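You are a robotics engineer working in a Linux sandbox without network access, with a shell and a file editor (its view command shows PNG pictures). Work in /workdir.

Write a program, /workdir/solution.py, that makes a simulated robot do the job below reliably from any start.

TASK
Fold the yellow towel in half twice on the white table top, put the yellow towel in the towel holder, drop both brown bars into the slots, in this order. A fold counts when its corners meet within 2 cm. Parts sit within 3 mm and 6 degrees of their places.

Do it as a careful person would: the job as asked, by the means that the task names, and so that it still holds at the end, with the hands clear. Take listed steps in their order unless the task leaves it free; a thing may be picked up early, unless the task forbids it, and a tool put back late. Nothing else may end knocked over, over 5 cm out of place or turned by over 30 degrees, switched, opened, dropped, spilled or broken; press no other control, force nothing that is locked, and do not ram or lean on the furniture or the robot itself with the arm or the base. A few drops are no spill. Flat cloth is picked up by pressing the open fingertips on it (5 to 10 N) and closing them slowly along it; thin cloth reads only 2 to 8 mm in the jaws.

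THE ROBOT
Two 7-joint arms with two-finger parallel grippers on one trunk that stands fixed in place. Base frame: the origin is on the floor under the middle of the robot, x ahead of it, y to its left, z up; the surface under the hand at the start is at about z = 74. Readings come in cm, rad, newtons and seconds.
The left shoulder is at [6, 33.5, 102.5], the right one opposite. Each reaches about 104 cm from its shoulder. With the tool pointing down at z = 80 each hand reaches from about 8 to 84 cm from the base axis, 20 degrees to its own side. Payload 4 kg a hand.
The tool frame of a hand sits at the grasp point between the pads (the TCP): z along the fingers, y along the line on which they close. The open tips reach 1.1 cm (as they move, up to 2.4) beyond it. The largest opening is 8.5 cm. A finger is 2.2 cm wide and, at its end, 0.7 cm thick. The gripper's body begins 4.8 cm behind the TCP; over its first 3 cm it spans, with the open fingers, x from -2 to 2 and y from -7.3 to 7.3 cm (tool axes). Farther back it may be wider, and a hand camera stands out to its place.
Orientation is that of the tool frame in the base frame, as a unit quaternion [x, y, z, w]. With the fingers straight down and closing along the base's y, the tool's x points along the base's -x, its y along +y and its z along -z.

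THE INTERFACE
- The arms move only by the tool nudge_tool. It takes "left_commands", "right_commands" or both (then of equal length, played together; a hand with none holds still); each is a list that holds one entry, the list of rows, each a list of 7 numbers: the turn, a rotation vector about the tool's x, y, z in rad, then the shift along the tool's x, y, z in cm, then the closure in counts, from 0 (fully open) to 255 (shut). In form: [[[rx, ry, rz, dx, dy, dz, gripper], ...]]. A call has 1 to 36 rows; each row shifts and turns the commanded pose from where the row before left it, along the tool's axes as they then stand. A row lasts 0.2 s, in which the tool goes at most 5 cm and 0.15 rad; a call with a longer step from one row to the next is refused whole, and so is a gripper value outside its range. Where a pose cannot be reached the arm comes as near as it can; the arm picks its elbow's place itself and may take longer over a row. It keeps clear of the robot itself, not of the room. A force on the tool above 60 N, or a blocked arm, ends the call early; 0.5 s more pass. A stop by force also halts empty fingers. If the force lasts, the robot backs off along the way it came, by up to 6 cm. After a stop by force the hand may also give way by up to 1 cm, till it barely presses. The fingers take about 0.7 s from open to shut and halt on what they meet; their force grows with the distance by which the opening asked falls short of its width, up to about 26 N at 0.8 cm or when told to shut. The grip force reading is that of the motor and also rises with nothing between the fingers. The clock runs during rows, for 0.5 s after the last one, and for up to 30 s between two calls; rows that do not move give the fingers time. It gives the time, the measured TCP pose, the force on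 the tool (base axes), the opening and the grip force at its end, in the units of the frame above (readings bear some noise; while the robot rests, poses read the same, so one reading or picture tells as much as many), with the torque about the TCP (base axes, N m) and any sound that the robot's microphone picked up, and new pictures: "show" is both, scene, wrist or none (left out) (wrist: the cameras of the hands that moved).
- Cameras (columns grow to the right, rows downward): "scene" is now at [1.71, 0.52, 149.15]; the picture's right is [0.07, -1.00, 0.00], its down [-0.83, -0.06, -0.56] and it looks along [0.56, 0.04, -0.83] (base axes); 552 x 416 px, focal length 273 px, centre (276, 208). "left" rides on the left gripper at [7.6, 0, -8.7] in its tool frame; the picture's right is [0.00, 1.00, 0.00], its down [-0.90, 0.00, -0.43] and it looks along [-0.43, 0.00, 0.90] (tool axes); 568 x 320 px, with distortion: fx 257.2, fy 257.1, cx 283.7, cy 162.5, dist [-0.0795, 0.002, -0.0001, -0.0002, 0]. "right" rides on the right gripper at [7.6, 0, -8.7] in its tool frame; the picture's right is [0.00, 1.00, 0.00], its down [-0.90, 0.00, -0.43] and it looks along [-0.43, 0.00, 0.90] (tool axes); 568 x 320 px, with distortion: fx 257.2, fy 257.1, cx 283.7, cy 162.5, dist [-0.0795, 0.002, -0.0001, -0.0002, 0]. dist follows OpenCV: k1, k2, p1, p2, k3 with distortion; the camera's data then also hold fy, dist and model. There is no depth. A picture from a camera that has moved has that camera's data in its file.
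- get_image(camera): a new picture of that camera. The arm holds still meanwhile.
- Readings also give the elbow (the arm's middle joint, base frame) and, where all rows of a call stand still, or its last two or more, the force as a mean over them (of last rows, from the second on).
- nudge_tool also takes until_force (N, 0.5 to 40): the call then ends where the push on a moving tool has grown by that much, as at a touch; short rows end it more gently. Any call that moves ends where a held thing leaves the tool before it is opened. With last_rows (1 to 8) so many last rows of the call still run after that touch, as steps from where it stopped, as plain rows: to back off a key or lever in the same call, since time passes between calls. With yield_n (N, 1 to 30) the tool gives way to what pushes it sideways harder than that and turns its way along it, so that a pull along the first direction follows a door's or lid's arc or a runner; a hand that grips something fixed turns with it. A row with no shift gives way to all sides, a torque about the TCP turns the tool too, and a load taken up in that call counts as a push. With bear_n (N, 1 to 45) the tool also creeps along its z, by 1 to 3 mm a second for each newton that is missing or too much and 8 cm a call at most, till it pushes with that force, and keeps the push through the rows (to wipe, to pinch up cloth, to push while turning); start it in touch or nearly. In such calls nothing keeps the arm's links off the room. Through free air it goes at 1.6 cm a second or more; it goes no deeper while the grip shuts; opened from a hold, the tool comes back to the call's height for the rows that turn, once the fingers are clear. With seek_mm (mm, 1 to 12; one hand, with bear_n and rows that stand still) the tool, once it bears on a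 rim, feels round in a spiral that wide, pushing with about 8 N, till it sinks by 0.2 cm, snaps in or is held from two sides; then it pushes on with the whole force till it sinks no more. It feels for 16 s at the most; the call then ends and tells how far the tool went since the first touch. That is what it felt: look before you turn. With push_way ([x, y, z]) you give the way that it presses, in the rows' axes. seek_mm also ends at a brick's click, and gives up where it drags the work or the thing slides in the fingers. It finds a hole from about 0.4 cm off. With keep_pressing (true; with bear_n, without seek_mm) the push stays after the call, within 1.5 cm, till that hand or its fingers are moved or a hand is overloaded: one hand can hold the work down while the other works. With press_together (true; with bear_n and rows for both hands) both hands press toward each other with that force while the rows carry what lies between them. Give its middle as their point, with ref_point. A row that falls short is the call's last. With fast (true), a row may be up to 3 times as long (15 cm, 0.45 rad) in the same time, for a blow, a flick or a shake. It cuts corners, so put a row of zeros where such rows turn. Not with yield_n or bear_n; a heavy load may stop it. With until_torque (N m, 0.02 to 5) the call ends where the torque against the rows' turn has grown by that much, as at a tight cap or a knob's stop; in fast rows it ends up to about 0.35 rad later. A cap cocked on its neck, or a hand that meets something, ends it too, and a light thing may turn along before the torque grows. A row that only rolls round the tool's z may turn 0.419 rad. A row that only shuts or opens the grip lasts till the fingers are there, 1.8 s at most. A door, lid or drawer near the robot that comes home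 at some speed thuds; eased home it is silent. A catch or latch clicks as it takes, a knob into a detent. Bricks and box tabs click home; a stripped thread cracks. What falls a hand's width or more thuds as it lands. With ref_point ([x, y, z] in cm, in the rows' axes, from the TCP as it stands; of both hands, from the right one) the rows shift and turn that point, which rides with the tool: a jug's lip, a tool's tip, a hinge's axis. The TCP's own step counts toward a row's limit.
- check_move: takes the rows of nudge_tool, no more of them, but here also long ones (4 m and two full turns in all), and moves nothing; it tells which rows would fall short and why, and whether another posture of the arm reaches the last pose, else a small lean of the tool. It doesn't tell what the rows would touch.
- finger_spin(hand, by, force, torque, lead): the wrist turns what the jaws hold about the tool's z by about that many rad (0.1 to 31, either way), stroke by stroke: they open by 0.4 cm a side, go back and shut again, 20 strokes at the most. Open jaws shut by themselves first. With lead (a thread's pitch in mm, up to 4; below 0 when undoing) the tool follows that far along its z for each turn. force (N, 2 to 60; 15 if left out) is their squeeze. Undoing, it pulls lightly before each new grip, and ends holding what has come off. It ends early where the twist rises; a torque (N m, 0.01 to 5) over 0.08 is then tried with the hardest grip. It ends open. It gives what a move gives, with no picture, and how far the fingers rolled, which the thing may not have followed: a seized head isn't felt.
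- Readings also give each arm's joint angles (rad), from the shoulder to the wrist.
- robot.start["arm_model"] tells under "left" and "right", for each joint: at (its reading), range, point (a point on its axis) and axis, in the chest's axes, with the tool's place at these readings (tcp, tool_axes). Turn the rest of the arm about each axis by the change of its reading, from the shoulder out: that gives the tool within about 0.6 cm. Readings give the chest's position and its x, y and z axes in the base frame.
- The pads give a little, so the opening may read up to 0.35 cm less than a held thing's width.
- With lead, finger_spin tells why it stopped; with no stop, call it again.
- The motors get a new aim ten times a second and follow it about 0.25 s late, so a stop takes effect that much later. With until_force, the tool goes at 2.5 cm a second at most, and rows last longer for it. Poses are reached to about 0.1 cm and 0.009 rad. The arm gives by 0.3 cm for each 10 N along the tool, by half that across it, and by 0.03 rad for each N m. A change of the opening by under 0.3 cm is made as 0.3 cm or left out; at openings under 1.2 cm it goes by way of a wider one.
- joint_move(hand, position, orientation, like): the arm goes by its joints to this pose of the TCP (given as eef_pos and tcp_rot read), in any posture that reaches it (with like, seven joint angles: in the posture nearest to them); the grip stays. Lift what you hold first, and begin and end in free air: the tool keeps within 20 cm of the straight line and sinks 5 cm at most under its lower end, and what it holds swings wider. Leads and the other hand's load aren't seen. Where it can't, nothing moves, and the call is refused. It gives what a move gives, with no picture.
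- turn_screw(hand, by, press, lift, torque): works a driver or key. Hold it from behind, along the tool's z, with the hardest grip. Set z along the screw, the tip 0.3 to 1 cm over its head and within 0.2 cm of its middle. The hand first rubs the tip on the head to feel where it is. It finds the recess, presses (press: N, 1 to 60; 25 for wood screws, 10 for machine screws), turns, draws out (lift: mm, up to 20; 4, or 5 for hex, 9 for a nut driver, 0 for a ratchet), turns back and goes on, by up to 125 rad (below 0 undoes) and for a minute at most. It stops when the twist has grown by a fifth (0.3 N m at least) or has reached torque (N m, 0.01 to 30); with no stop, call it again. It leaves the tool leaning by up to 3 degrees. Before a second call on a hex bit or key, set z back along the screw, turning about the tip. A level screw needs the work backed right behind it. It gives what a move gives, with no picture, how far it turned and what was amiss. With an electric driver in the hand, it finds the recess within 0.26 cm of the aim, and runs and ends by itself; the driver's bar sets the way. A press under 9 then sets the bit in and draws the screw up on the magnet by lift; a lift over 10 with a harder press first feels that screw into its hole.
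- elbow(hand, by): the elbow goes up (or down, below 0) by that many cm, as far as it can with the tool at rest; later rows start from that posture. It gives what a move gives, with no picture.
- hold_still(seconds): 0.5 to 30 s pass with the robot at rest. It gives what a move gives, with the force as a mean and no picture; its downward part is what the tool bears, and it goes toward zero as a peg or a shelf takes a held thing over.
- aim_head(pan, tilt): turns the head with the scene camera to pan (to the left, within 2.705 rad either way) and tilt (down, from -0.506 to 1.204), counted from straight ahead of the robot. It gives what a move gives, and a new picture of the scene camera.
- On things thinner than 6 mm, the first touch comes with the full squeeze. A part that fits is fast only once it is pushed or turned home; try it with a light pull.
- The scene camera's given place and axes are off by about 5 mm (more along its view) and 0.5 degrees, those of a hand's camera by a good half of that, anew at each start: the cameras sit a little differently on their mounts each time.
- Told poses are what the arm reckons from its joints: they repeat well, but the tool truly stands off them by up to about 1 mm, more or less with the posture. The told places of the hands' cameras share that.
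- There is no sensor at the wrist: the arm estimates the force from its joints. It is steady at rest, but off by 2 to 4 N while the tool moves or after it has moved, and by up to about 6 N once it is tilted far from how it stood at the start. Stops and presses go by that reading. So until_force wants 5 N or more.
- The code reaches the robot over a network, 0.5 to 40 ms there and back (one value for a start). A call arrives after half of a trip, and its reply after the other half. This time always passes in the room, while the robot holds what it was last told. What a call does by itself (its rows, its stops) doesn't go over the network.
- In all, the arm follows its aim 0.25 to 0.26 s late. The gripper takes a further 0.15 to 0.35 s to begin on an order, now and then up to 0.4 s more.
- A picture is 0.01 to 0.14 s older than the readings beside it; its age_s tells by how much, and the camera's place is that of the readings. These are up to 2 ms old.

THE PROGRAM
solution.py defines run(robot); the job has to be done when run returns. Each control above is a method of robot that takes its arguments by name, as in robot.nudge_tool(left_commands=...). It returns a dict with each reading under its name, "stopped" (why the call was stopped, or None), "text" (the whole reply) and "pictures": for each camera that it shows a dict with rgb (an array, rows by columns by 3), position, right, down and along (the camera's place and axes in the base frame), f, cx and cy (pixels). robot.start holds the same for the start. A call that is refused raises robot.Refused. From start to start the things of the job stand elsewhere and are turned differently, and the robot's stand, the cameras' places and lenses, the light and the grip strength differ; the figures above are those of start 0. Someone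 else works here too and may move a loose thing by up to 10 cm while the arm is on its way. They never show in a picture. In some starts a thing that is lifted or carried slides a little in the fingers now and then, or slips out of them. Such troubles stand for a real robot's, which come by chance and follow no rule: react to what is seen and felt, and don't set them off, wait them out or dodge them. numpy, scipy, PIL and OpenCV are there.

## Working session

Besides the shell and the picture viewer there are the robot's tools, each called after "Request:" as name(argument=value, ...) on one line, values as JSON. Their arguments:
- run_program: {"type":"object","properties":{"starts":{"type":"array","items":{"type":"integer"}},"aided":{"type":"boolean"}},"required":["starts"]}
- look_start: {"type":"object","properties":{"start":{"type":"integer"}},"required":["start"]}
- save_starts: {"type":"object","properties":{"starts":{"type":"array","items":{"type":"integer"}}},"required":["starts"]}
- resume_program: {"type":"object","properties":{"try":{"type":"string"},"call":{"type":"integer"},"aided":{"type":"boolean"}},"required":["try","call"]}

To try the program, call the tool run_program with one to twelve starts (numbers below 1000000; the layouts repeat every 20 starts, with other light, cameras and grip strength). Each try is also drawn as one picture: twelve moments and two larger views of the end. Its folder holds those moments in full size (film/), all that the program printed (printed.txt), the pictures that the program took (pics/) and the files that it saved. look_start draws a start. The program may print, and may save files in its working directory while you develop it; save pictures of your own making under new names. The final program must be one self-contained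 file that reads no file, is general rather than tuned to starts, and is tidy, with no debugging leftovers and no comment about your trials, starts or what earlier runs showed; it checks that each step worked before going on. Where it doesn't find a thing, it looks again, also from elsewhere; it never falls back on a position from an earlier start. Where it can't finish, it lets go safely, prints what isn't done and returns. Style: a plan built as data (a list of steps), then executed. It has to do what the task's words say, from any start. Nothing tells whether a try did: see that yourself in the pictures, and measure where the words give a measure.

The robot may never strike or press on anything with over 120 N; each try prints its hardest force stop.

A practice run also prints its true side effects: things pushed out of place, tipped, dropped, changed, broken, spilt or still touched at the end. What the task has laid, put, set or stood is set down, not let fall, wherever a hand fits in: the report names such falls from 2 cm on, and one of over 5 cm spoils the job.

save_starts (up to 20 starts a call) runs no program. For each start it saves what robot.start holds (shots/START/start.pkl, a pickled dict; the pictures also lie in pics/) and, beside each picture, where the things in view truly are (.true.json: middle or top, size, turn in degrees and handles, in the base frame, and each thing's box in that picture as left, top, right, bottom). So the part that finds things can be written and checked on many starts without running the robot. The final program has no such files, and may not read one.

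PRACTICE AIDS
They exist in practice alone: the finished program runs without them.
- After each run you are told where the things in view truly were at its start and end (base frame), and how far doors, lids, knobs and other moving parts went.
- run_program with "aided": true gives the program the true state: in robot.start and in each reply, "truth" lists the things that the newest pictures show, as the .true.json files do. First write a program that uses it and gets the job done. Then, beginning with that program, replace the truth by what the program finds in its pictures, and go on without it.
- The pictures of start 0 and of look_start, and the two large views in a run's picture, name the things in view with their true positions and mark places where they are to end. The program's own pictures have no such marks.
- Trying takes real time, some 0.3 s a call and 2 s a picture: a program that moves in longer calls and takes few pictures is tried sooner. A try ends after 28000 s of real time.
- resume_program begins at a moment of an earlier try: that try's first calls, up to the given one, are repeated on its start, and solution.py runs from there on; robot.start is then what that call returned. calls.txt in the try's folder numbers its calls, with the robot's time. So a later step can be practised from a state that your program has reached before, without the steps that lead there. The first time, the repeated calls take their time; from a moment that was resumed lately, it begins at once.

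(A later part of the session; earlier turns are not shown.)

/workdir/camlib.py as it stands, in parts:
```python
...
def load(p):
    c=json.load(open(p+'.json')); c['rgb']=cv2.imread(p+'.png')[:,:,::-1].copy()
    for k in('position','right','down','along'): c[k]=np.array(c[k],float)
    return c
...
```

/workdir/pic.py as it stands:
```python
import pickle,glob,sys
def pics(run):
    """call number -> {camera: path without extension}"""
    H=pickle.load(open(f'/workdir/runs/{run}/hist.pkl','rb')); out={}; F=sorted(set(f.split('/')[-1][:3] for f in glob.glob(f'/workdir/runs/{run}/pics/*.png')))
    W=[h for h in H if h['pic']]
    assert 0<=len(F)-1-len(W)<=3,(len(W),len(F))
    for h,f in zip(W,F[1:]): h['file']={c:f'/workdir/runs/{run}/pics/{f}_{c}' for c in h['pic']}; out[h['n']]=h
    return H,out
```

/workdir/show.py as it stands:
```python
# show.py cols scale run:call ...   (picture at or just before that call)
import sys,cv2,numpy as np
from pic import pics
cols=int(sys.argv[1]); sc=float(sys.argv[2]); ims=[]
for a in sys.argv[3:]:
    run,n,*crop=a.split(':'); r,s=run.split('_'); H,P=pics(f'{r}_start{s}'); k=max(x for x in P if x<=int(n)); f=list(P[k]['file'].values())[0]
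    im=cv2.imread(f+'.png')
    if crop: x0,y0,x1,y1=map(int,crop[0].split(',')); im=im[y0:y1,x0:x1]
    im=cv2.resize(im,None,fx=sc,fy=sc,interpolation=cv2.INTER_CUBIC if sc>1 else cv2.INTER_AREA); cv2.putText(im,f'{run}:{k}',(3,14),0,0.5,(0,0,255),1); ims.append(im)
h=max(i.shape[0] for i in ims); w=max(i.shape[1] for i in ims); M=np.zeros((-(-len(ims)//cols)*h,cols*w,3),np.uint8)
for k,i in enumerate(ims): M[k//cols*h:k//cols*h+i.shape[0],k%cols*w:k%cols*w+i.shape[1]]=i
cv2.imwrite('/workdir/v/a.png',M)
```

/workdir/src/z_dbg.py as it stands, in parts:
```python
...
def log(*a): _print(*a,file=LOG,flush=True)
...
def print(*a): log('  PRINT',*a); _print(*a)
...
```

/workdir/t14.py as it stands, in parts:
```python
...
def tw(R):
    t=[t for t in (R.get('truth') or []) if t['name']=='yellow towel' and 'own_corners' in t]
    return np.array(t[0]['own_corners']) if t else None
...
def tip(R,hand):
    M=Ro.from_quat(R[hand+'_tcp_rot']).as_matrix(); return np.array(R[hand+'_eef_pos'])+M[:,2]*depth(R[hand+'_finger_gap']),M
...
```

Request:
run_program(starts=[0,1,2,3,5,6,7,10,12,14,15,19], aided=true)

```text
start 0: the program ran to its end; ended at 151 s after 76 calls; force stops 0; side effects: none; picture: runs/020_start0/film.png
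truly, at the start (base frame, cm): yellow towel middle [60.0, -1.5, 74.1], its own corners [[74.6, 19.3, 74.1], [45.4, 19.3, 74.1], [45.4, -22.1, 74.1], [74.7, -22.4, 74.1]], 99% lying open; white table top top [73.5, -21.5, 74.0], turned 90.0 degrees; towel holder top [59.0, 35.5, 74.8], turned 90.0 degrees; holder bar middle [58.5, -27.9, 75.0], turned -179.0 degrees; holder bar middle [60.3, -37.7, 75.0], turned 179.0 degrees; towel holder middle [59.0, 35.5, 77.0], turned -90.0 degrees; teal mailer left inner wall middle [53.5, -43.8, 74.1], turned to 0.0 degrees (shut 90.0, open 0.0); teal mailer left wall top middle [53.5, -46.7, 74.1], turned to 0.0 degrees (shut 90.0, open 0.0); teal mailer left outer wall middle [53.5, -49.7, 74.1], turned to -0.0 degrees (shut 90.0, open 0.0); teal mailer left front ear middle [45.6, -50.4, 74.1], turned to -0.0 degrees (shut 90.0, open 0.0); teal mailer left back ear middle [61.4, -50.4, 74.1], turned to 0.0 degrees (shut 90.0, open 0.0); teal mailer left lid wing middle [69.6, -51.6, 74.1], turned to 0.0 degrees (shut 90.0, open 0.0)
truly, at the end (base frame, cm): yellow towel middle [59.8, 8.5, 74.9], its own corners [[47.1, 14.5, 74.1], [47.8, 11.4, 74.1], [56.9, 16.5, 74.1], [64.4, 15.8, 74.5]], 27% lying open; towel holder top [59.0, 35.5, 74.8], turned 90.0 degrees
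truly, parts that move: teal mailer left inner wall turns from 90 (shut) to 0 (open) degrees: 0 at the start, 0 to 0 on the way, 0 at the end; teal mailer left wall top turns from 90 (shut) to 0 (open) degrees: 0 at the start, 0 to 0 on the way, 0 at the end; teal mailer left outer wall turns from 90 (shut) to 0 (open) degrees: -0 at the start, -0 to -0 on the way, -0 at the end; teal mailer left front ear turns from 90 (shut) to 0 (open) degrees: -0 at the start, -0 to -0 on the way, -0 at the end; teal mailer left back ear turns from 90 (shut) to 0 (open) degrees: 0 at the start, 0 to 0 on the way, 0 at the end; teal mailer left lid wing turns from 90 (shut) to 0 (open) degrees: 0 at the start, 0 to 0 on the way, 0 at the end; teal mailer front wall turns from 90 (shut) to 0 (open) degrees: 0 at the start, 0 to 0 on the way, 0 at the end; teal mailer right front ear turns from 90 (shut) to 0 (open) degrees: -0 at the start, -0 to -0 on the way, -0 at the end
Not done: fold the towel in half again; put the towel in the holder

start 1: the program ran to its end; ended at 114 s after 56 calls; force stops 0; side effects: none; picture: runs/020_start1/film.png
truly, at the start (base frame, cm): yellow towel middle [43.3, -4.2, 74.1], its own corners [[56.6, 17.5, 74.1], [27.4, 15.6, 74.1], [30.0, -25.7, 74.1], [59.2, -24.1, 74.1]], 100% lying open; white table top top [53.5, -26.5, 74.0], turned 90.0 degrees; towel holder top [39.0, 30.5, 74.8], turned 90.0 degrees; holder bar middle [51.8, -33.0, 75.0], turned 176.0 degrees; holder bar middle [38.9, -39.4, 75.0], turned 176.0 degrees; towel holder middle [39.0, 30.5, 77.0], turned -90.0 degrees; teal mailer left lid wing middle [49.6, -56.6, 74.1], turned to 0.0 degrees (shut 90.0, open 0.0); teal mailer left back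 ear middle [41.4, -55.4, 74.1], turned to 0.0 degrees (shut 90.0, open 0.0); teal mailer left inner wall middle [33.5, -48.8, 74.1], turned to 0.0 degrees (shut 90.0, open 0.0); teal mailer left wall top middle [33.5, -51.8, 74.1], turned to 0.0 degrees (shut 90.0, open 0.0); teal mailer left outer wall middle [33.5, -54.7, 74.1], turned to -0.0 degrees (shut 90.0, open 0.0); teal mailer lid middle [49.5, -66.0, 74.1], turned to -0.0 degrees (shut 90.0, open 0.0); teal mailer tuck flap middle [57.0, -66.0, 74.1], turned to -0.0 degrees (shut 90.0, open 0.0); leaflet middle [75.4, -66.0, 87.3], turned -90.0 degrees; teal mailer back wall middle [41.6, -66.0, 74.1], turned to -0.0 degrees (shut 90.0, open 0.0); teal mailer left front ear middle [25.6, -55.4, 74.1], turned to -0.0 degrees (shut 90.0, open 0.0)
truly, at the end (base frame, cm): yellow towel middle [45.6, 0.3, 74.2], its own corners [[37.0, 17.9, 74.1], [33.6, -11.9, 74.1], [38.7, -17.1, 74.1], [34.7, 12.3, 74.1]], 55% lying open; towel holder top [39.0, 30.5, 74.8], turned 90.0 degrees; teal mailer front wall middle [25.5, -66.0, 74.1], turned to 0.0 degrees (shut 90.0, open 0.0); teal mailer left front ear middle [25.6, -55.4, 74.1], turned to -0.0 degrees (shut 90.0, open 0.0); teal mailer right front ear middle [25.6, -76.6, 74.1], turned to -0.0 degrees (shut 90.0, open 0.0); teal mailer middle [33.5, -66.0, 74.1], turned -90.0 degrees; teal mailer left outer wall middle [33.5, -54.7, 74.1], turned to -0.0 degrees (shut 90.0, open 0.0); teal mailer right outer wall middle [33.5, -77.2, 74.1], turned to -0.0 degrees (shut 90.0, open 0.0); teal mailer left wall top middle [33.5, -51.8, 74.1], turned to 0.0 degrees (shut 90.0, open 0.0); teal mailer right wall top middle [33.5, -80.2, 74.1], turned to 0.0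 degrees (shut 90.0, open 0.0); teal mailer left inner wall middle [33.5, -48.8, 74.1], turned to 0.0 degrees (shut 90.0, open 0.0); teal mailer right inner wall middle [33.5, -83.2, 74.1], turned to 0.0 degrees (shut 90.0, open 0.0); teal mailer back wall middle [41.6, -66.0, 74.1], turned to -0.0 degrees (shut 90.0, open 0.0)
truly, parts that move: teal mailer left lid wing turns from 90 (shut) to 0 (open) degrees: 0 at the start, 0 to 0 on the way, 0 at the end; teal mailer left back ear turns from 90 (shut) to 0 (open) degrees: 0 at the start, 0 to 0 on the way, 0 at the end; teal mailer left inner wall turns from 90 (shut) to 0 (open) degrees: 0 at the start, 0 to 0 on the way, 0 at the end; teal mailer left wall top turns from 90 (shut) to 0 (open) degrees: 0 at the start, 0 to 0 on the way, 0 at the end; teal mailer left outer wall turns from 90 (shut) to 0 (open) degrees: -0 at the start, -0 to -0 on the way, -0 at the end; teal mailer lid turns from 90 (shut) to 0 (open) degrees: -0 at the start, -0 to -0 on the way, -0 at the end; teal mailer tuck flap turns from 90 (shut) to 0 (open) degrees: -0 at the start, -0 to -0 on the way, -0 at the end; teal mailer back wall turns from 90 (shut) to 0 (open) degrees: -0 at the start, -0 to -0 on the way, -0 at the end
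Not done: fold the towel in half; fold the towel in half again; put the towel in the holder

start 2: the program ran to its end; ended at 162 s after 76 calls; force stops 0; side effects: none; picture: runs/020_start2/film.png
truly, at the start (base frame, cm): yellow towel middle [40.0, -1.5, 74.1], its own corners [[54.6, 19.3, 74.1], [25.4, 19.3, 74.1], [25.4, -22.1, 74.1], [54.7, -22.4, 74.1]], 99% lying open; white table top top [53.5, -21.5, 74.0], turned 90.0 degrees; towel holder top [39.0, 35.5, 74.8], turned 90.0 degrees; holder bar middle [54.0, -26.9, 75.0], turned -176.0 degrees; holder bar middle [37.5, -38.5, 75.0], turned 171.0 degrees; towel holder middle [39.0, 35.5, 77.0], turned -90.0 degrees; teal mailer left inner wall middle [33.5, -43.8, 74.1], turned to 0.0 degrees (shut 90.0, open 0.0); teal mailer left wall top middle [33.5, -46.8, 74.1], turned to 0.0 degrees (shut 90.0, open 0.0); teal mailer left back ear middle [41.4, -50.4, 74.1], turned to 0.0 degrees (shut 90.0, open 0.0); teal mailer left lid wing middle [49.6, -51.6, 74.1], turned to 0.0 degrees (shut 90.0, open 0.0); teal mailer left outer wall middle [33.5, -49.7, 74.1], turned to -0.0 degrees (shut 90.0, open 0.0)
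truly, at the end (base frame, cm): yellow towel middle [49.2, 8.0, 74.8], its own corners [[36.8, 14.3, 74.3], [35.6, 13.7, 74.4], [50.7, 13.7, 74.1], [48.8, 18.7, 75.5]], 34% lying open; towel holder top [39.0, 35.5, 74.8], turned 90.0 degrees; teal mailer front wall middle [25.5, -61.0, 74.1], turned to 0.0 degrees (shut 90.0, open 0.0); teal mailer right front ear middle [25.6, -71.6, 74.1], turned to -0.0 degrees (shut 90.0, open 0.0); teal mailer left front ear middle [25.6, -50.4, 74.1], turned to -0.0 degrees (shut 90.0, open 0.0); teal mailer middle [33.5, -61.0, 74.1], turned -90.0 degrees; teal mailer right outer wall middle [33.5, -72.2, 74.1], turned to -0.0 degrees (shut 90.0, open 0.0); teal mailer right wall top middle [33.5, -75.2, 74.1], turned to 0.0 degrees (shut 90.0, open 0.0); teal mailer right inner wall middle [33.5, -78.2, 74.1], turned to 0.0 degrees (shut 90.0, open 0.0); teal mailer left outer wall middle [33.5, -49.7, 74.1], turned to -0.0 degrees (shut 90.0, open 0.0)
truly, parts that move: teal mailer left inner wall turns from 90 (shut) to 0 (open) degrees: 0 at the start, 0 to 0 on the way, 0 at the end; teal mailer left wall top turns from 90 (shut) to 0 (open) degrees: 0 at the start, 0 to 0 on the way, 0 at the end; teal mailer left back ear turns from 90 (shut) to 0 (open) degrees: 0 at the start, 0 to 0 on the way, 0 at the end; teal mailer left lid wing turns from 90 (shut) to 0 (open) degrees: 0 at the start, 0 to 0 on the way, 0 at the end; teal mailer left outer wall turns from 90 (shut) to 0 (open) degrees: -0 at the start, -0 to -0 on the way, -0 at the end; teal mailer back wall turns from 90 (shut) to 0 (open) degrees: -0 at the start, -0 to -0 on the way, -0 at the end; teal mailer front wall turns from 90 (shut) to 0 (open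) degrees: 0 at the start, 0 to 0 on the way, 0 at the end; teal mailer left front ear turns from 90 (shut) to 0 (open) degrees: -0 at the start, -0 to -0 on the way, -0 at the end
Not done: fold the towel in half again; put the towel in the holder

start 3: the program ran to its end; ended at 164 s after 75 calls; force stops 0; side effects: none; picture: runs/020_start3/film.png
truly, at the start (base frame, cm): yellow towel middle [60.8, 4.1, 74.1], its own corners [[71.4, 27.3, 74.1], [42.6, 21.9, 74.1], [50.2, -18.8, 74.1], [79.0, -13.7, 74.1]], 100% lying open; white table top top [68.5, -16.5, 74.0], turned 90.0 degrees; towel holder top [54.0, 40.5, 74.8], turned 90.0 degrees; holder bar middle [55.6, -23.9, 75.0], turned 179.0 degrees; holder bar middle [51.8, -32.0, 75.0], turned 176.0 degrees; towel holder middle [54.0, 40.5, 77.0], turned -90.0 degrees; teal mailer left inner wall middle [48.5, -38.8, 74.1], turned to 0.0 degrees (shut 90.0, open 0.0); teal mailer left wall top middle [48.5, -41.7, 74.1], turned to 0.0 degrees (shut 90.0, open 0.0); teal mailer left outer wall middle [48.5, -44.7, 74.1], turned to -0.0 degrees (shut 90.0, open 0.0); teal mailer left front ear middle [40.6, -45.4, 74.1], turned to -0.0 degrees (shut 90.0, open 0.0)
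truly, at the end (base frame, cm): yellow towel middle [52.0, 9.2, 74.2], its own corners [[42.4, 24.0, 74.3], [41.6, -5.1, 74.3], [42.2, -5.1, 74.1], [43.0, 24.3, 74.1]], 50% lying open; towel holder top [54.0, 40.5, 74.8], turned 90.0 degrees; teal mailer right front ear middle [40.6, -66.6, 74.1], turned to -0.0 degrees (shut 90.0, open 0.0)
truly, parts that move: teal mailer left inner wall turns from 90 (shut) to 0 (open) degrees: 0 at the start, 0 to 0 on the way, 0 at the end; teal mailer left wall top turns from 90 (shut) to 0 (open) degrees: 0 at the start, 0 to 0 on the way, 0 at the end; teal mailer left outer wall turns from 90 (shut) to 0 (open) degrees: -0 at the start, -0 to -0 on the way, -0 at the end; teal mailer left front ear turns from 90 (shut) to 0 (open) degrees: -0 at the start, -0 to -0 on the way, -0 at the end; teal mailer front wall turns from 90 (shut) to 0 (open) degrees: 0 at the start, 0 to 0 on the way, 0 at the end; teal mailer right front ear turns from 90 (shut) to 0 (open) degrees: -0 at the start, -0 to -0 on the way, -0 at the end; teal mailer right outer wall turns from 90 (shut) to 0 (open) degrees: -0 at the start, -0 to -0 on the way, -0 at the end; teal mailer right wall top turns from 90 (shut) to 0 (open) degrees: 0 at the start, 0 to 0 on the way, 0 at the end
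fold the towel in half again: a hand does not hold the towel
Not done: fold the towel in half again; put the towel in the holder

start 5: the program ran to its end; ended at 165 s after 76 calls; force stops 0; side effects: none; picture: runs/020_start5/film.png
truly, at the start (base frame, cm): yellow towel middle [50.0, 3.5, 74.1], its own corners [[64.7, 24.3, 74.1], [35.4, 24.3, 74.1], [35.3, -17.1, 74.1], [64.6, -17.4, 74.1]], 99% lying open; white table top top [63.5, -16.5, 74.0], turned 90.0 degrees; towel holder top [49.0, 40.5, 74.8], turned 90.0 degrees; holder bar middle [42.3, -20.3, 75.0], turned -175.0 degrees; holder bar middle [54.1, -27.4, 75.0], turned -167.0 degrees; towel holder middle [49.0, 40.5, 77.0], turned -90.0 degrees
truly, at the end (base frame, cm): yellow towel middle [51.8, 12.6, 74.9], its own corners [[39.2, 19.0, 74.1], [40.4, 13.5, 74.6], [49.8, 19.5, 74.1], [52.7, 22.9, 76.2]], 29% lying open; towel holder top [49.0, 40.5, 74.8], turned 90.0 degrees; teal mailer right front ear middle [35.6, -66.6, 74.1], turned to -0.0 degrees (shut 90.0, open 0.0); teal mailer front wall middle [35.5, -56.0, 74.1], turned to 0.0 degrees (shut 90.0, open 0.0)
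truly, parts that move: teal mailer front wall turns from 90 (shut) to 0 (open) degrees: 0 at the start, 0 to 0 on the way, 0 at the end; teal mailer right front ear turns from 90 (shut) to 0 (open) degrees: -0 at the start, -0 to -0 on the way, -0 at the end; teal mailer right outer wall turns from 90 (shut) to 0 (open) degrees: -0 at the start, -0 to -0 on the way, -0 at the end; teal mailer left front ear turns from 90 (shut) to 0 (open) degrees: -0 at the start, -0 to -0 on the way, -0 at the end; teal mailer right wall top turns from 90 (shut) to 0 (open) degrees: 0 at the start, 0 to 0 on the way, 0 at the end; teal mailer left outer wall turns from 90 (shut) to 0 (open) degrees: -0 at the start, -0 to -0 on the way, -0 at the end; teal mailer back wall turns from 90 (shut) to 0 (open) degrees: -0 at the start, -0 to -0 on the way, -0 at the end; teal mailer right inner wall turns from 90 (shut) to 0 (open) degrees: 0 at the start, 0 to 0 on the way, 0 at the end
Not done: fold the towel in half again; put the towel in the holder

start 6: the program ran to its end; ended at 110 s after 52 calls; force stops 0; side effects: none; picture: runs/020_start6/film.png
truly, at the start (base frame, cm): yellow towel middle [50.0, -1.5, 74.1], its own corners [[64.6, 19.3, 74.1], [35.4, 19.3, 74.1], [35.4, -22.1, 74.1], [64.7, -22.4, 74.1]], 99% lying open; white table top top [63.5, -21.5, 74.0], turned 90.0 degrees; towel holder top [49.0, 35.5, 74.8], turned 90.0 degrees; holder bar middle [43.8, -25.8, 75.0], turned 174.0 degrees; holder bar middle [51.7, -37.3, 75.0], turned 157.0 degrees; towel holder middle [49.0, 35.5, 77.0], turned -90.0 degrees; teal mailer left inner wall middle [43.5, -43.8, 74.1], turned to 0.0 degrees (shut 90.0, open 0.0); teal mailer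 left wall top middle [43.5, -46.7, 74.1], turned to 0.0 degrees (shut 90.0, open 0.0); teal mailer left outer wall middle [43.5, -49.7, 74.1], turned to -0.0 degrees (shut 90.0, open 0.0); teal mailer left back ear middle [51.4, -50.4, 74.1], turned to 0.0 degrees (shut 90.0, open 0.0); teal mailer left lid wing middle [59.6, -51.6, 74.1], turned to 0.0 degrees (shut 90.0, open 0.0); teal mailer left front ear middle [35.6, -50.4, 74.1], turned to -0.0 degrees (shut 90.0, open 0.0)
truly, at the end (base frame, cm): yellow towel middle [49.5, 5.1, 74.2], its own corners [[39.6, 22.3, 74.1], [36.2, -7.4, 74.1], [43.5, -11.8, 74.1], [39.8, 17.4, 74.1]], 57% lying open; towel holder top [49.0, 35.5, 74.8], turned 90.0 degrees; teal mailer front wall middle [35.5, -61.0, 74.1], turned to 0.0 degrees (shut 90.0, open 0.0); teal mailer right front ear middle [35.6, -71.6, 74.1], turned to -0.0 degrees (shut 90.0, open 0.0); teal mailer left front ear middle [35.6, -50.4, 74.1], turned to -0.0 degrees (shut 90.0, open 0.0)
truly, parts that move: teal mailer left inner wall turns from 90 (shut) to 0 (open) degrees: 0 at the start, 0 to 0 on the way, 0 at the end; teal mailer left wall top turns from 90 (shut) to 0 (open) degrees: 0 at the start, 0 to 0 on the way, 0 at the end; teal mailer left outer wall turns from 90 (shut) to 0 (open) degrees: -0 at the start, -0 to -0 on the way, -0 at the end; teal mailer left back ear turns from 90 (shut) to 0 (open) degrees: 0 at the start, 0 to 0 on the way, 0 at the end; teal mailer left lid wing turns from 90 (shut) to 0 (open) degrees: 0 at the start, 0 to 0 on the way, 0 at the end; teal mailer left front ear turns from 90 (shut) to 0 (open) degrees: -0 at the start, -0 to -0 on the way, -0 at the end; teal mailer front wall turns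 from 90 (shut) to 0 (open) degrees: 0 at the start, 0 to 0 on the way, 0 at the end; teal mailer right front ear turns from 90 (shut) to 0 (open) degrees: -0 at the start, -0 to -0 on the way, -0 at the end
Not done: fold the towel in half; fold the towel in half again; put the towel in the holder

start 7: the program ran to its end; ended at 214 s after 105 calls; force stops 0; side effects: none; picture: runs/020_start7/film.png
truly, at the start (base frame, cm): yellow towel middle [53.7, -10.5, 74.1], its own corners [[68.9, 9.9, 74.1], [39.7, 10.7, 74.1], [38.4, -30.7, 74.1], [67.7, -31.8, 74.1]], 100% lying open; white table top top [68.5, -31.5, 74.0], turned 90.0 degrees; towel holder top [54.0, 25.5, 74.8], turned 90.0 degrees; holder bar middle [57.7, -40.4, 75.0], turned -177.0 degrees; holder bar middle [55.8, -47.4, 75.0], turned -11.0 degrees; teal mailer left inner wall middle [48.5, -53.8, 74.1], turned to 0.0 degrees (shut 90.0, open 0.0); towel holder middle [54.0, 25.5, 77.0], turned -90.0 degrees; teal mailer left wall top middle [48.5, -56.7, 74.1], turned to 0.0 degrees (shut 90.0, open 0.0); teal mailer left outer wall middle [48.5, -59.7, 74.1], turned to -0.0 degrees (shut 90.0, open 0.0); teal mailer left back ear middle [56.4, -60.4, 74.1], turned to 0.0 degrees (shut 90.0, open 0.0); teal mailer left front ear middle [40.6, -60.4, 74.1], turned to -0.0 degrees (shut 90.0, open 0.0); teal mailer left lid wing middle [64.6, -61.6, 74.1], turned to 0.0 degrees (shut 90.0, open 0.0); teal mailer back wall middle [56.6, -71.0, 74.1], turned to -0.0 degrees (shut 90.0, open 0.0); teal mailer middle [48.5, -71.0, 74.1], turned -90.0 degrees; teal mailer lid middle [64.5, -71.0, 74.1], turned to -0.0 degrees (shut 90.0, open 0.0); teal mailer front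 wall middle [40.5, -71.0, 74.1], turned to 0.0 degrees (shut 90.0, open 0.0)
truly, at the end (base frame, cm): yellow towel middle [54.0, 27.3, 75.2], its own corners [[43.5, 34.1, 75.4], [44.2, 34.6, 74.9], [44.4, 34.5, 75.1], [44.4, 34.5, 75.3]], 26% lying open; towel holder top [54.0, 25.5, 74.8], turned 90.0 degrees; holder bar middle [55.8, -47.4, 75.0], turned -11.0 degrees; teal mailer left front ear middle [40.6, -60.4, 74.1], turned to -0.0 degrees (shut 90.0, open 0.0); teal mailer front wall middle [40.5, -71.0, 74.1], turned to 0.0 degrees (shut 90.0, open 0.0)
truly, parts that move: teal mailer left inner wall turns from 90 (shut) to 0 (open) degrees: 0 at the start, 0 to 0 on the way, 0 at the end; teal mailer left wall top turns from 90 (shut) to 0 (open) degrees: 0 at the start, 0 to 0 on the way, 0 at the end; teal mailer left outer wall turns from 90 (shut) to 0 (open) degrees: -0 at the start, -0 to -0 on the way, -0 at the end; teal mailer left back ear turns from 90 (shut) to 0 (open) degrees: 0 at the start, 0 to 0 on the way, 0 at the end; teal mailer left front ear turns from 90 (shut) to 0 (open) degrees: -0 at the start, -0 to -0 on the way, -0 at the end; teal mailer left lid wing turns from 90 (shut) to 0 (open) degrees: 0 at the start, 0 to 0 on the way, 0 at the end; teal mailer back wall turns from 90 (shut) to 0 (open) degrees: -0 at the start, -0 to -0 on the way, -0 at the end; teal mailer lid turns from 90 (shut) to 0 (open) degrees: -0 at the start, -0 to -0 on the way, -0 at the end
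Done.

start 10: the program ran to its end; ended at 200 s after 105 calls; force stops 0; side effects: none; picture: runs/020_start10/film.png
truly, at the start (base frame, cm): yellow towel middle [49.3, -10.2, 74.1], its own corners [[62.6, 11.5, 74.1], [33.4, 9.6, 74.1], [36.0, -31.7, 74.1], [65.3, -30.1, 74.1]], 100% lying open; white table top top [63.5, -31.5, 74.0], turned 90.0 degrees; towel holder top [49.0, 25.5, 74.8], turned 90.0 degrees; holder bar middle [46.4, -37.8, 75.0], turned -172.0 degrees; holder bar middle [46.1, -45.5, 75.0], turned -175.0 degrees; towel holder middle [49.0, 25.5, 77.0], turned -90.0 degrees; teal mailer left inner wall middle [43.5, -53.8, 74.1], turned to 0.0 degrees (shut 90.0, open 0.0); teal mailer left wall top middle [43.5, -56.7, 74.1], turned to 0.0 degrees (shut 90.0, open 0.0); teal mailer left back ear middle [51.4, -60.4, 74.1], turned to 0.0 degrees (shut 90.0, open 0.0); teal mailer left outer wall middle [43.5, -59.7, 74.1], turned to -0.0 degrees (shut 90.0, open 0.0); teal mailer left lid wing middle [59.6, -61.6, 74.1], turned to 0.0 degrees (shut 90.0, open 0.0); teal mailer left front ear middle [35.6, -60.4, 74.1], turned to -0.0 degrees (shut 90.0, open 0.0)
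truly, at the end (base frame, cm): yellow towel middle [50.0, 27.3, 75.2], its own corners [[39.9, 33.9, 75.4], [39.7, 33.3, 74.9], [39.5, 34.1, 75.1], [40.3, 34.7, 75.3]], 26% lying open; towel holder top [49.0, 25.5, 74.8], turned 90.0 degrees; teal mailer left front ear middle [35.6, -60.4, 74.1], turned to -0.0 degrees (shut 90.0, open 0.0); teal mailer front wall middle [35.5, -71.0, 74.1], turned to 0.0 degrees (shut 90.0, open 0.0); teal mailer right front ear middle [35.6, -81.6, 74.1], turned to -0.0 degrees (shut 90.0, open 0.0)
truly, parts that move: teal mailer left inner wall turns from 90 (shut) to 0 (open) degrees: 0 at the start, 0 to 0 on the way, 0 at the end; teal mailer left wall top turns from 90 (shut) to 0 (open) degrees: 0 at the start, 0 to 0 on the way, 0 at the end; teal mailer left back ear turns from 90 (shut) to 0 (open) degrees: 0 at the start, 0 to 0 on the way, 0 at the end; teal mailer left outer wall turns from 90 (shut) to 0 (open) degrees: -0 at the start, -0 to -0 on the way, -0 at the end; teal mailer left lid wing turns from 90 (shut) to 0 (open) degrees: 0 at the start, 0 to 0 on the way, 0 at the end; teal mailer left front ear turns from 90 (shut) to 0 (open) degrees: -0 at the start, -0 to -0 on the way, -0 at the end; teal mailer front wall turns from 90 (shut) to 0 (open) degrees: 0 at the start, 0 to 0 on the way, 0 at the end; teal mailer back wall turns from 90 (shut) to 0 (open) degrees: -0 at the start, -0 to -0 on the way, -0 at the end
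Done.

start 12: the program ran to its end; ended at 66 s after 42 calls; force stops 0; side effects: none; picture: runs/020_start12/film.png
truly, at the start (base frame, cm): yellow towel middle [55.0, 3.5, 74.1], its own corners [[69.7, 24.3, 74.1], [40.4, 24.3, 74.1], [40.3, -17.1, 74.1], [69.6, -17.4, 74.1]], 99% lying open; white table top top [68.5, -16.5, 74.0], turned 90.0 degrees; towel holder top [54.0, 40.5, 74.8], turned 90.0 degrees; holder bar middle [62.2, -23.7, 75.0], turned 174.0 degrees; holder bar middle [50.9, -30.8, 75.0], turned 169.0 degrees; towel holder middle [54.0, 40.5, 77.0], turned -90.0 degrees; teal mailer left inner wall middle [48.5, -38.8, 74.1], turned to 0.0 degrees (shut 90.0, open 0.0); teal mailer left wall top middle [48.5, -41.8, 74.1], turned to 0.0 degrees (shut 90.0, open 0.0); teal mailer left outer wall middle [48.5, -44.7, 74.1], turned to -0.0 degrees (shut 90.0, open 0.0); teal mailer left back ear middle [56.4, -45.4, 74.1], turned to 0.0 degrees (shut 90.0, open 0.0); teal mailer left front ear middle [40.6, -45.4, 74.1], turned to -0.0 degrees (shut 90.0, open 0.0); teal mailer left lid wing middle [64.6, -46.6, 74.1], turned to 0.0 degrees (shut 90.0, open 0.0)
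truly, at the end (base frame, cm): yellow towel middle [55.0, 3.5, 74.1], its own corners [[69.7, 24.3, 74.1], [40.4, 24.3, 74.1], [40.3, -17.1, 74.1], [69.6, -17.4, 74.1]], 99% lying open; towel holder top [54.0, 40.5, 74.8], turned 90.0 degrees; teal mailer right front ear middle [40.6, -66.6, 74.1], turned to -0.0 degrees (shut 90.0, open 0.0)
truly, parts that move: teal mailer left inner wall turns from 90 (shut) to 0 (open) degrees: 0 at the start, 0 to 0 on the way, 0 at the end; teal mailer left wall top turns from 90 (shut) to 0 (open) degrees: 0 at the start, 0 to 0 on the way, 0 at the end; teal mailer left outer wall turns from 90 (shut) to 0 (open) degrees: -0 at the start, -0 to -0 on the way, -0 at the end; teal mailer left back ear turns from 90 (shut) to 0 (open) degrees: 0 at the start, 0 to 0 on the way, 0 at the end; teal mailer left front ear turns from 90 (shut) to 0 (open) degrees: -0 at the start, -0 to -0 on the way, -0 at the end; teal mailer left lid wing turns from 90 (shut) to 0 (open) degrees: 0 at the start, 0 to 0 on the way, 0 at the end; teal mailer front wall turns from 90 (shut) to 0 (open) degrees: 0 at the start, 0 to 0 on the way, 0 at the end; teal mailer right front ear turns from 90 (shut) to 0 (open) degrees: -0 at the start, -0 to -0 on the way, -0 at the end
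find the holder: the looks at the holder do not agree
find the holder: the looks at the holder do not agree
Not done: find the holder; fold the towel in half; fold the towel in half again; put the towel in the holder

start 14: the program ran to its end; ended at 218 s after 105 calls; force stops 0; side effects: none; picture: runs/020_start14/film.png
truly, at the start (base frame, cm): yellow towel middle [55.0, -1.2, 74.1], its own corners [[72.2, 17.6, 74.1], [43.1, 21.3, 74.1], [37.9, -19.8, 74.1], [66.9, -23.7, 74.1]], 100% lying open; white table top top [63.5, -21.5, 74.0], turned 90.0 degrees; towel holder top [49.0, 35.5, 74.8], turned 90.0 degrees; holder bar middle [47.3, -28.1, 75.0], turned -175.0 degrees; holder bar middle [59.0, -37.7, 75.0], turned 164.0 degrees; towel holder middle [49.0, 35.5, 77.0], turned -90.0 degrees; teal mailer left inner wall middle [43.5, -43.8, 74.1], turned to 0.0 degrees (shut 90.0, open 0.0); teal mailer left wall top middle [43.5, -46.7, 74.1], turned to 0.0 degrees (shut 90.0, open 0.0)
truly, at the end (base frame, cm): yellow towel middle [51.8, 37.8, 76.1], its own corners [[39.4, 43.2, 75.0], [40.5, 42.5, 74.9], [49.8, 38.9, 74.9], [51.1, 39.3, 74.9]], 25% lying open; towel holder top [49.0, 35.5, 74.8], turned 90.0 degrees; teal mailer front wall middle [35.5, -61.0, 74.1], turned to 0.0 degrees (shut 90.0, open 0.0); teal mailer right front ear middle [35.6, -71.6, 74.1], turned to -0.0 degrees (shut 90.0, open 0.0); teal mailer left front ear middle [35.6, -50.4, 74.1], turned to -0.0 degrees (shut 90.0, open 0.0)
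truly, parts that move: teal mailer left inner wall turns from 90 (shut) to 0 (open) degrees: 0 at the start, 0 to 0 on the way, 0 at the end; teal mailer left wall top turns from 90 (shut) to 0 (open) degrees: 0 at the start, 0 to 0 on the way, 0 at the end; teal mailer front wall turns from 90 (shut) to 0 (open) degrees: 0 at the start, 0 to 0 on the way, 0 at the end; teal mailer left front ear turns from 90 (shut) to 0 (open) degrees: -0 at the start, -0 to -0 on the way, -0 at the end; teal mailer left outer wall turns from 90 (shut) to 0 (open) degrees: -0 at the start, -0 to -0 on the way, -0 at the end; teal mailer right front ear turns from 90 (shut) to 0 (open) degrees: -0 at the start, -0 to -0 on the way, -0 at the end; teal mailer back wall turns from 90 (shut) to 0 (open) degrees: -0 at the start, -0 to -0 on the way, -0 at the end; teal mailer right outer wall turns from 90 (shut) to 0 (open) degrees: -0 at the start, -0 to -0 on the way, -0 at the end
Done.

start 15: the program ran to its end; ended at 211 s after 105 calls; force stops 0; side effects: none; picture: runs/020_start15/film.png
truly, at the start (base frame, cm): yellow towel middle [53.8, 6.5, 74.1], its own corners [[68.4, 27.3, 74.1], [39.2, 27.3, 74.1], [39.2, -14.1, 74.1], [68.5, -14.4, 74.1]], 100% lying open; white table top top [63.5, -16.5, 74.0], turned 90.0 degrees; towel holder top [49.0, 40.5, 74.8], turned 90.0 degrees; holder bar middle [49.8, -19.5, 75.0], turned -179.0 degrees; holder bar middle [53.5, -28.3, 75.0], turned 12.0 degrees; towel holder middle [49.0, 40.5, 77.0], turned -90.0 degrees; teal mailer left inner wall middle [43.5, -38.8, 74.1], turned to 0.0 degrees (shut 90.0, open 0.0); teal mailer left wall top middle [43.5, -41.8, 74.1], turned to 0.0 degrees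 (shut 90.0, open 0.0)
truly, at the end (base frame, cm): yellow towel middle [48.1, 42.1, 75.2], its own corners [[37.0, 47.2, 75.5], [38.6, 48.9, 74.9], [38.0, 49.0, 75.0], [37.7, 48.9, 75.3]], 26% lying open; towel holder top [49.0, 40.5, 74.8], turned 90.0 degrees; teal mailer right front ear middle [35.6, -66.6, 74.1], turned to -0.0 degrees (shut 90.0, open 0.0); teal mailer front wall middle [35.5, -56.0, 74.1], turned to 0.0 degrees (shut 90.0, open 0.0)
truly, parts that move: teal mailer left inner wall turns from 90 (shut) to 0 (open) degrees: 0 at the start, 0 to 0 on the way, 0 at the end; teal mailer left wall top turns from 90 (shut) to 0 (open) degrees: 0 at the start, 0 to 0 on the way, 0 at the end; teal mailer front wall turns from 90 (shut) to 0 (open) degrees: 0 at the start, 0 to 0 on the way, 0 at the end; teal mailer right front ear turns from 90 (shut) to 0 (open) degrees: -0 at the start, -0 to -0 on the way, -0 at the end; teal mailer right outer wall turns from 90 (shut) to 0 (open) degrees: -0 at the start, -0 to -0 on the way, -0 at the end; teal mailer left front ear turns from 90 (shut) to 0 (open) degrees: -0 at the start, -0 to -0 on the way, -0 at the end; teal mailer right wall top turns from 90 (shut) to 0 (open) degrees: 0 at the start, 0 to 0 on the way, 0 at the end; teal mailer left outer wall turns from 90 (shut) to 0 (open) degrees: -0 at the start, -0 to -0 on the way, -0 at the end
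Done.

start 19: the program ran to its end; ended at 201 s after 105 calls; force stops 0; side effects: none; picture: runs/020_start19/film.png
truly, at the start (base frame, cm): yellow towel middle [51.5, -7.7, 74.1], its own corners [[64.4, 14.3, 74.1], [35.2, 11.8, 74.1], [38.6, -29.4, 74.1], [67.8, -27.3, 74.1]], 100% lying open; white table top top [68.5, -26.5, 74.0], turned 90.0 degrees; towel holder top [54.0, 30.5, 74.8], turned 90.0 degrees; holder bar middle [63.5, -36.1, 75.0], turned 171.0 degrees; holder bar middle [63.6, -43.4, 75.0], turned -178.0 degrees; teal mailer left inner wall middle [48.5, -48.8, 74.1], turned to 0.0 degrees (shut 90.0, open 0.0); teal mailer left wall top middle [48.5, -51.7, 74.1], turned to 0.0 degrees (shut 90.0, open 0.0); teal mailer left outer wall middle [48.5, -54.7, 74.1], turned to -0.0 degrees (shut 90.0, open 0.0); teal mailer left back ear middle [56.4, -55.4, 74.1], turned to 0.0 degrees (shut 90.0, open 0.0); teal mailer left lid wing middle [64.6, -56.6, 74.1], turned to 0.0 degrees (shut 90.0, open 0.0); teal mailer left front ear middle [40.6, -55.4, 74.1], turned to -0.0 degrees (shut 90.0, open 0.0); towel holder middle [54.0, 30.5, 77.0], turned -90.0 degrees; teal mailer back wall middle [56.6, -66.0, 74.1], turned to -0.0 degrees (shut 90.0, open 0.0); teal mailer middle [48.5, -66.0, 74.1], turned -90.0 degrees; teal mailer lid middle [64.5, -66.0, 74.1], turned to -0.0 degrees (shut 90.0, open 0.0); teal mailer front wall middle [40.5, -66.0, 74.1], turned to 0.0 degrees (shut 90.0, open 0.0)
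truly, at the end (base frame, cm): yellow towel middle [54.2, 32.5, 75.1], its own corners [[44.2, 39.0, 75.4], [43.7, 38.6, 74.9], [44.5, 40.1, 74.9], [45.0, 40.6, 75.1]], 28% lying open; towel holder top [54.0, 30.5, 74.8], turned 90.0 degrees; teal mailer front wall middle [40.5, -66.0, 74.1], turned to 0.0 degrees (shut 90.0, open 0.0)
truly, parts that move: teal mailer left inner wall turns from 90 (shut) to 0 (open) degrees: 0 at the start, 0 to 0 on the way, 0 at the end; teal mailer left wall top turns from 90 (shut) to 0 (open) degrees: 0 at the start, 0 to 0 on the way, 0 at the end; teal mailer left outer wall turns from 90 (shut) to 0 (open) degrees: -0 at the start, -0 to -0 on the way, -0 at the end; teal mailer left back ear turns from 90 (shut) to 0 (open) degrees: 0 at the start, 0 to 0 on the way, 0 at the end; teal mailer left lid wing turns from 90 (shut) to 0 (open) degrees: 0 at the start, 0 to 0 on the way, 0 at the end; teal mailer left front ear turns from 90 (shut) to 0 (open) degrees: -0 at the start, -0 to -0 on the way, -0 at the end; teal mailer back wall turns from 90 (shut) to 0 (open) degrees: -0 at the start, -0 to -0 on the way, -0 at the end; teal mailer lid turns from 90 (shut) to 0 (open) degrees: -0 at the start, -0 to -0 on the way, -0 at the end
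Done.
```

```bash
cd /workdir && cat > t17.py <<'E'
import sys,pickle,glob,numpy as np
from t14 import tw,tip
def M(e): return np.linalg.norm(e[:,None]-e[None],axis=2).max()
def f(v): return '['+' '.join('%.1f'%x for x in v)+']'
for run in sys.argv[1:]:
  for d in sorted(glob.glob(f'runs/{run}_start*'),key=lambda d:int(d.split('start')[1])):
    H=pickle.load(open(d+'/hist.pkl','rb')); print(d[5:],open(d+'/log.txt').readline().strip())
    for i,h in enumerate(H):
        k=h['kw']
        if not(k.get('bear_n') and 'left_commands' in k and 'right_commands' in k): continue
        g=[r[6] for r in k['left_commands'][0]]
        if not(g[-1]>250 and g[0]<250): continue
        c=[tw(x['r']) for x in H[:i] if x['pic'] and tw(x['r']) is not None][-1]
        E=[tw(x['r']) for x in H[i:] if x['pic'] and tw(x['r']) is not None]
        R0,R=H[i-1]['r'],H[i+1]['r']; p,_=tip(R0,'right'); q,_=tip(R0,'left'); u=(q-p)*[1,1,0]; u/=np.linalg.norm(u); n=np.cross([0,0,1],u)
        laid=[e for e in E[1:] if e[:,2].max()<76.5][0]; gg='g%.2f/%.2f'%(R['left_finger_gap'],R['right_finger_gap'])
        take=abs((c-p)@n)-abs((E[0]-p)@n)
        if 'again' in h['tag']:
            s='F2 lat R %5.2f/%5.2f L %5.2f in %.1f/%.1f'%((p-(c[0]+c[1])/2)@n,(p-(c[2]+c[3])/2)@n,(q-(c[0]+c[1])/2)@n,(p-(c[0]+c[1])/2)@u,(p-(c[2]+c[3])/2)@u)
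            out='y '+f((laid[[3,2,1]]-laid[0])[:,1])+' x '+f((laid[[3,2,1]]-laid[0])[:,0])+' M %.1f'%M(laid)
        elif 'fold' in h['tag']:
            s='F1 lat R %5.2f L %5.2f in %.1f %.1f'%((p-(c[1]+c[2])/2)@n,(q-(c[0]+c[3])/2)@n,(p-(c[1]+c[2])/2)@u,-(q-(c[0]+c[3])/2)@u)
            out='far '+f((laid[3]-laid[0])[:2])+' near '+f((laid[2]-laid[1])[:2])+' skew %.1f'%(laid[1,0]-laid[0,0])
        else:
            s='T  in %s len %s'%(f((p-c)@u),f(abs((c-p)@n)-R0['right_finger_gap']/2)); out='y '+f((laid[[3,2,1]]-laid[0])[:,1])+' x '+f((laid[[3,2,1]]-laid[0])[:,0])+' M %.1f'%M(laid)
        print('   ',s,gg,'take',f(take),out)
E
python3 t17.py 020; cat runs/020_start12/log.txt | cut -c1-150 | head
```

```text
020_start0 VAR (3.4, -0.2, 3.4, 0.15)
    F1 lat R -0.03 L -0.09 in 1.5 1.2 g0.24/0.29 take [1.4 1.6 1.7 1.5] far [0.8 -0.1] near [0.6 0.2] skew 0.0
    F2 lat R  0.35/ 0.29 L  0.35 in 1.9/1.2 g0.40/0.84 take [0.7 1.7 1.7 0.6] y [1.3 2.0 -3.1] x [17.3 9.8 0.7] M 17.4
020_start1 VAR (3.4, 0.2, 4.0, 0.15)
    F1 lat R -2.20 L  1.07 in 1.5 1.4 g0.28/0.25 take [1.7 1.5 3.3 1.4] far [-2.3 -5.6] near [5.1 -5.2] skew -3.4
020_start2 VAR (3.4, -0.6, 4.5, 0.15)
    F1 lat R -0.68 L -0.65 in 1.5 1.5 g0.40/0.19 take [1.7 1.6 3.5 1.4] far [3.2 -0.1] near [2.4 0.1] skew 1.4
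    F2 lat R  0.08/ 0.19 L  0.08 in 1.9/-0.9 g0.45/0.29 take [1.5 1.8 1.0 1.0] y [4.4 -0.6 -0.6] x [12.0 13.9 -1.2] M 15.1
020_start3 VAR (4.0, -0.2, 3.4, 0.55)
    F1 lat R -0.15 L -0.23 in 1.8 1.2 g0.28/0.28 take [1.9 1.6 1.7 1.6] far [0.5 -0.3] near [0.9 0.1] skew 0.4
VAR (4.3, -0.6, 4.5, -0.25)
#0 t=0 find the holder
 #6 holder [-2.47,0.15] 0.34 -90.0 [54.0,40.5]
  PRINT find the holder: the looks at the holder do not agree
 #22 holder [-2.46,0.2] 0.42 -90.0 [54.0,40.5]
  PRINT find the holder: the looks at the holder do not agree
  PRINT Not done: find the holder; fold the towel in half; fold the towel in half again; put the towel in the holderTraceback (most recent call last):
  File "/workdir/t17.py", line 16, in <module>
    laid=[e for e in E[1:] if e[:,2].max()<76.5][0]; gg='g%.2f/%.2f'%(R['left_finger_gap'],R['right_finger_gap'])
         ~~~~~~~~~~~~~~~~~~~~~~~~~~~~~~~~~~~~~~~^^^
IndexError: list index out of range
```

```bash
cd /workdir && sed -i "s/laid=\[e for e in E\[1:\] if e\[:,2\].max()<76.5\]\[0\]/laid=([e for e in E[1:] if e[:,2].max()<76.5]+[E[0]])[0]/" t17.py && python3 t17.py 020 | tail -n +9; head -8 runs/020_start1/log.txt | cut -c1-200; python3 show.py 2 1 020_1:24 020_1:27 020_12:6 020_14:84
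```

```text
020_start3 VAR (4.0, -0.2, 3.4, 0.55)
    F1 lat R -0.15 L -0.23 in 1.8 1.2 g0.28/0.28 take [1.9 1.6 1.7 1.6] far [0.5 -0.3] near [0.9 0.1] skew 0.4
    F2 lat R  0.67/ 0.78 L  0.67 in 2.0/1.3 g0.36/0.04 take [0.5 0.4 0.3 -0.1] y [0.3 -29.1 -29.1] x [0.6 -0.2 -0.8] M 29.4
020_start5 VAR (4.0, 0.2, 4.0, 0.55)
    F1 lat R -1.22 L  0.42 in 1.5 1.5 g0.25/0.25 take [1.6 1.4 1.9 1.8] far [0.3 -2.6] near [4.3 -2.1] skew -1.6
    F2 lat R -0.63/ 1.58 L -0.63 in 2.0/-0.4 g0.44/0.29 take [1.9 2.1 1.8 1.6] y [3.9 0.5 -5.5] x [13.5 10.6 1.2] M 15.6
020_start6 VAR (4.0, -0.6, 4.5, 0.55)
    F1 lat R -3.28 L  0.06 in 1.2 1.5 g0.28/0.28 take [2.1 1.5 1.8 1.6] far [0.2 -4.9] near [7.3 -4.4] skew -3.4
020_start7 VAR (4.3, -0.2, 3.4, -0.25)
    F1 lat R -0.09 L -0.25 in 1.7 1.2 g0.23/0.23 take [1.8 1.6 1.8 1.6] far [0.7 0.1] near [0.4 0.3] skew -0.1
    F2 lat R -0.14/-0.34 L -0.14 in 2.0/1.4 g0.35/0.39 take [1.6 1.6 1.5 1.6] y [-0.1 -0.5 -1.0] x [0.6 0.5 0.0] M 1.1
    T  in [1.8 1.8 1.3 1.2] len [10.7 9.7 10.2 10.6] g0.35/0.94 take [0.1 -0.3 -0.3 -0.2] y [0.4 0.4 0.5] x [0.9 0.9 0.7] M 1.0
020_start10 VAR (4.3, 0.2, 4.0, -0.25)
    F1 lat R  0.01 L  0.05 in 1.4 1.6 g0.24/0.24 take [1.7 1.6 1.8 1.7] far [0.7 0.1] near [0.5 0.4] skew 0.1
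    F2 lat R -0.30/-0.55 L -0.30 in 1.7/1.1 g0.40/0.24 take [1.9 1.6 1.4 1.9] y [-0.4 -0.5 -2.3] x [0.2 0.4 -0.3] M 2.4
    T  in [0.6 0.9 0.2 0.4] len [11.0 8.7 10.5 10.6] g0.72/0.43 take [-0.0 -0.1 -0.2 -0.1] y [0.8 0.2 -0.6] x [0.4 -0.4 -0.2] M 1.6
020_start12 VAR (4.3, -0.6, 4.5, -0.25)
020_start14 VAR (4.6, -0.3, 4.0, 0.15)
    F1 lat R -0.40 L -0.43 in 1.4 1.5 g0.32/0.29 take [2.0 2.0 2.5 1.8] far [0.3 0.1] near [0.6 0.3] skew 1.1
    F2 lat R  0.27/ 0.08 L  0.27 in 1.7/1.3 g0.48/0.40 take [1.5 2.0 1.9 1.5] y [-0.3 -0.6 -1.1] x [0.1 0.4 -0.2] M 1.2
    T  in [1.6 1.8 1.2 1.5] len [10.4 9.2 9.8 10.1] g0.92/1.03 take [0.1 -0.1 -0.1 -0.3] y [-3.9 -4.3 -0.7] x [11.7 10.4 1.1] M 12.3
020_start15 VAR (4.6, -0.3, 4.5, 0.15)
    F1 lat R  0.27 L  0.35 in 1.5 1.4 g0.30/0.23 take [1.7 2.4 3.6 1.8] far [0.3 0.5] near [-0.4 0.8] skew 2.3
    F2 lat R  0.72/ 0.06 L  0.72 in 1.6/1.6 g0.42/0.49 take [2.3 2.1 1.9 1.9] y [1.5 1.2 0.6] x [1.0 1.0 1.0] M 1.8
    T  in [2.8 1.8 1.8 1.9] len [9.4 10.0 10.6 10.9] g0.95/0.61 take [0.1 0.1 0.1 0.2] y [1.7 1.8 1.7] x [0.7 1.0 1.6] M 2.4
020_start19 VAR (4.6, -0.3, 4.9, 0.15)
    F1 lat R -0.39 L -0.34 in 1.8 1.2 g0.25/0.25 take [2.0 1.6 1.7 1.7] far [0.5 -0.3] near [1.1 0.1] skew 0.2
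    F2 lat R  0.25/ 0.35 L  0.25 in 2.1/1.3 g0.32/0.32 take [1.5 1.9 1.9 1.4] y [0.1 -1.0 -3.0] x [-0.2 -0.5 -1.4] M 3.3
    T  in [1.3 2.5 1.7 1.5] len [10.8 7.8 9.8 10.9] g0.68/0.44 take [-0.3 -1.1 -1.1 -1.1] y [1.6 1.1 -0.4] x [0.8 0.3 -0.5] M 2.4
VAR (3.4, 0.2, 4.0, 0.15)
#0 t=0 find the holder
 #6 holder [-0.22,1.44] -0.01 -90.0 [39.0,30.5]
  mount [-0.16,-0.09,-0.23] [-0.18,0.15,0.18]
 #18 holder [0.01,0.07] 0.11 -90.0 [39.0,30.5]
#18 t=24 fold the towel in half
 #28 towel sides [29.3,37.1,29.9,43.9] mid-err [0.1,-0.7] own [[2.6,-41.6,0.0],[-26.6,-43.2,0.0],[-29.2,-1.9,0.0]] F1 41.7 41.4 M 50.9 top 75.0
   #36 gaps 0.28 0.25 28.7 14.0
```

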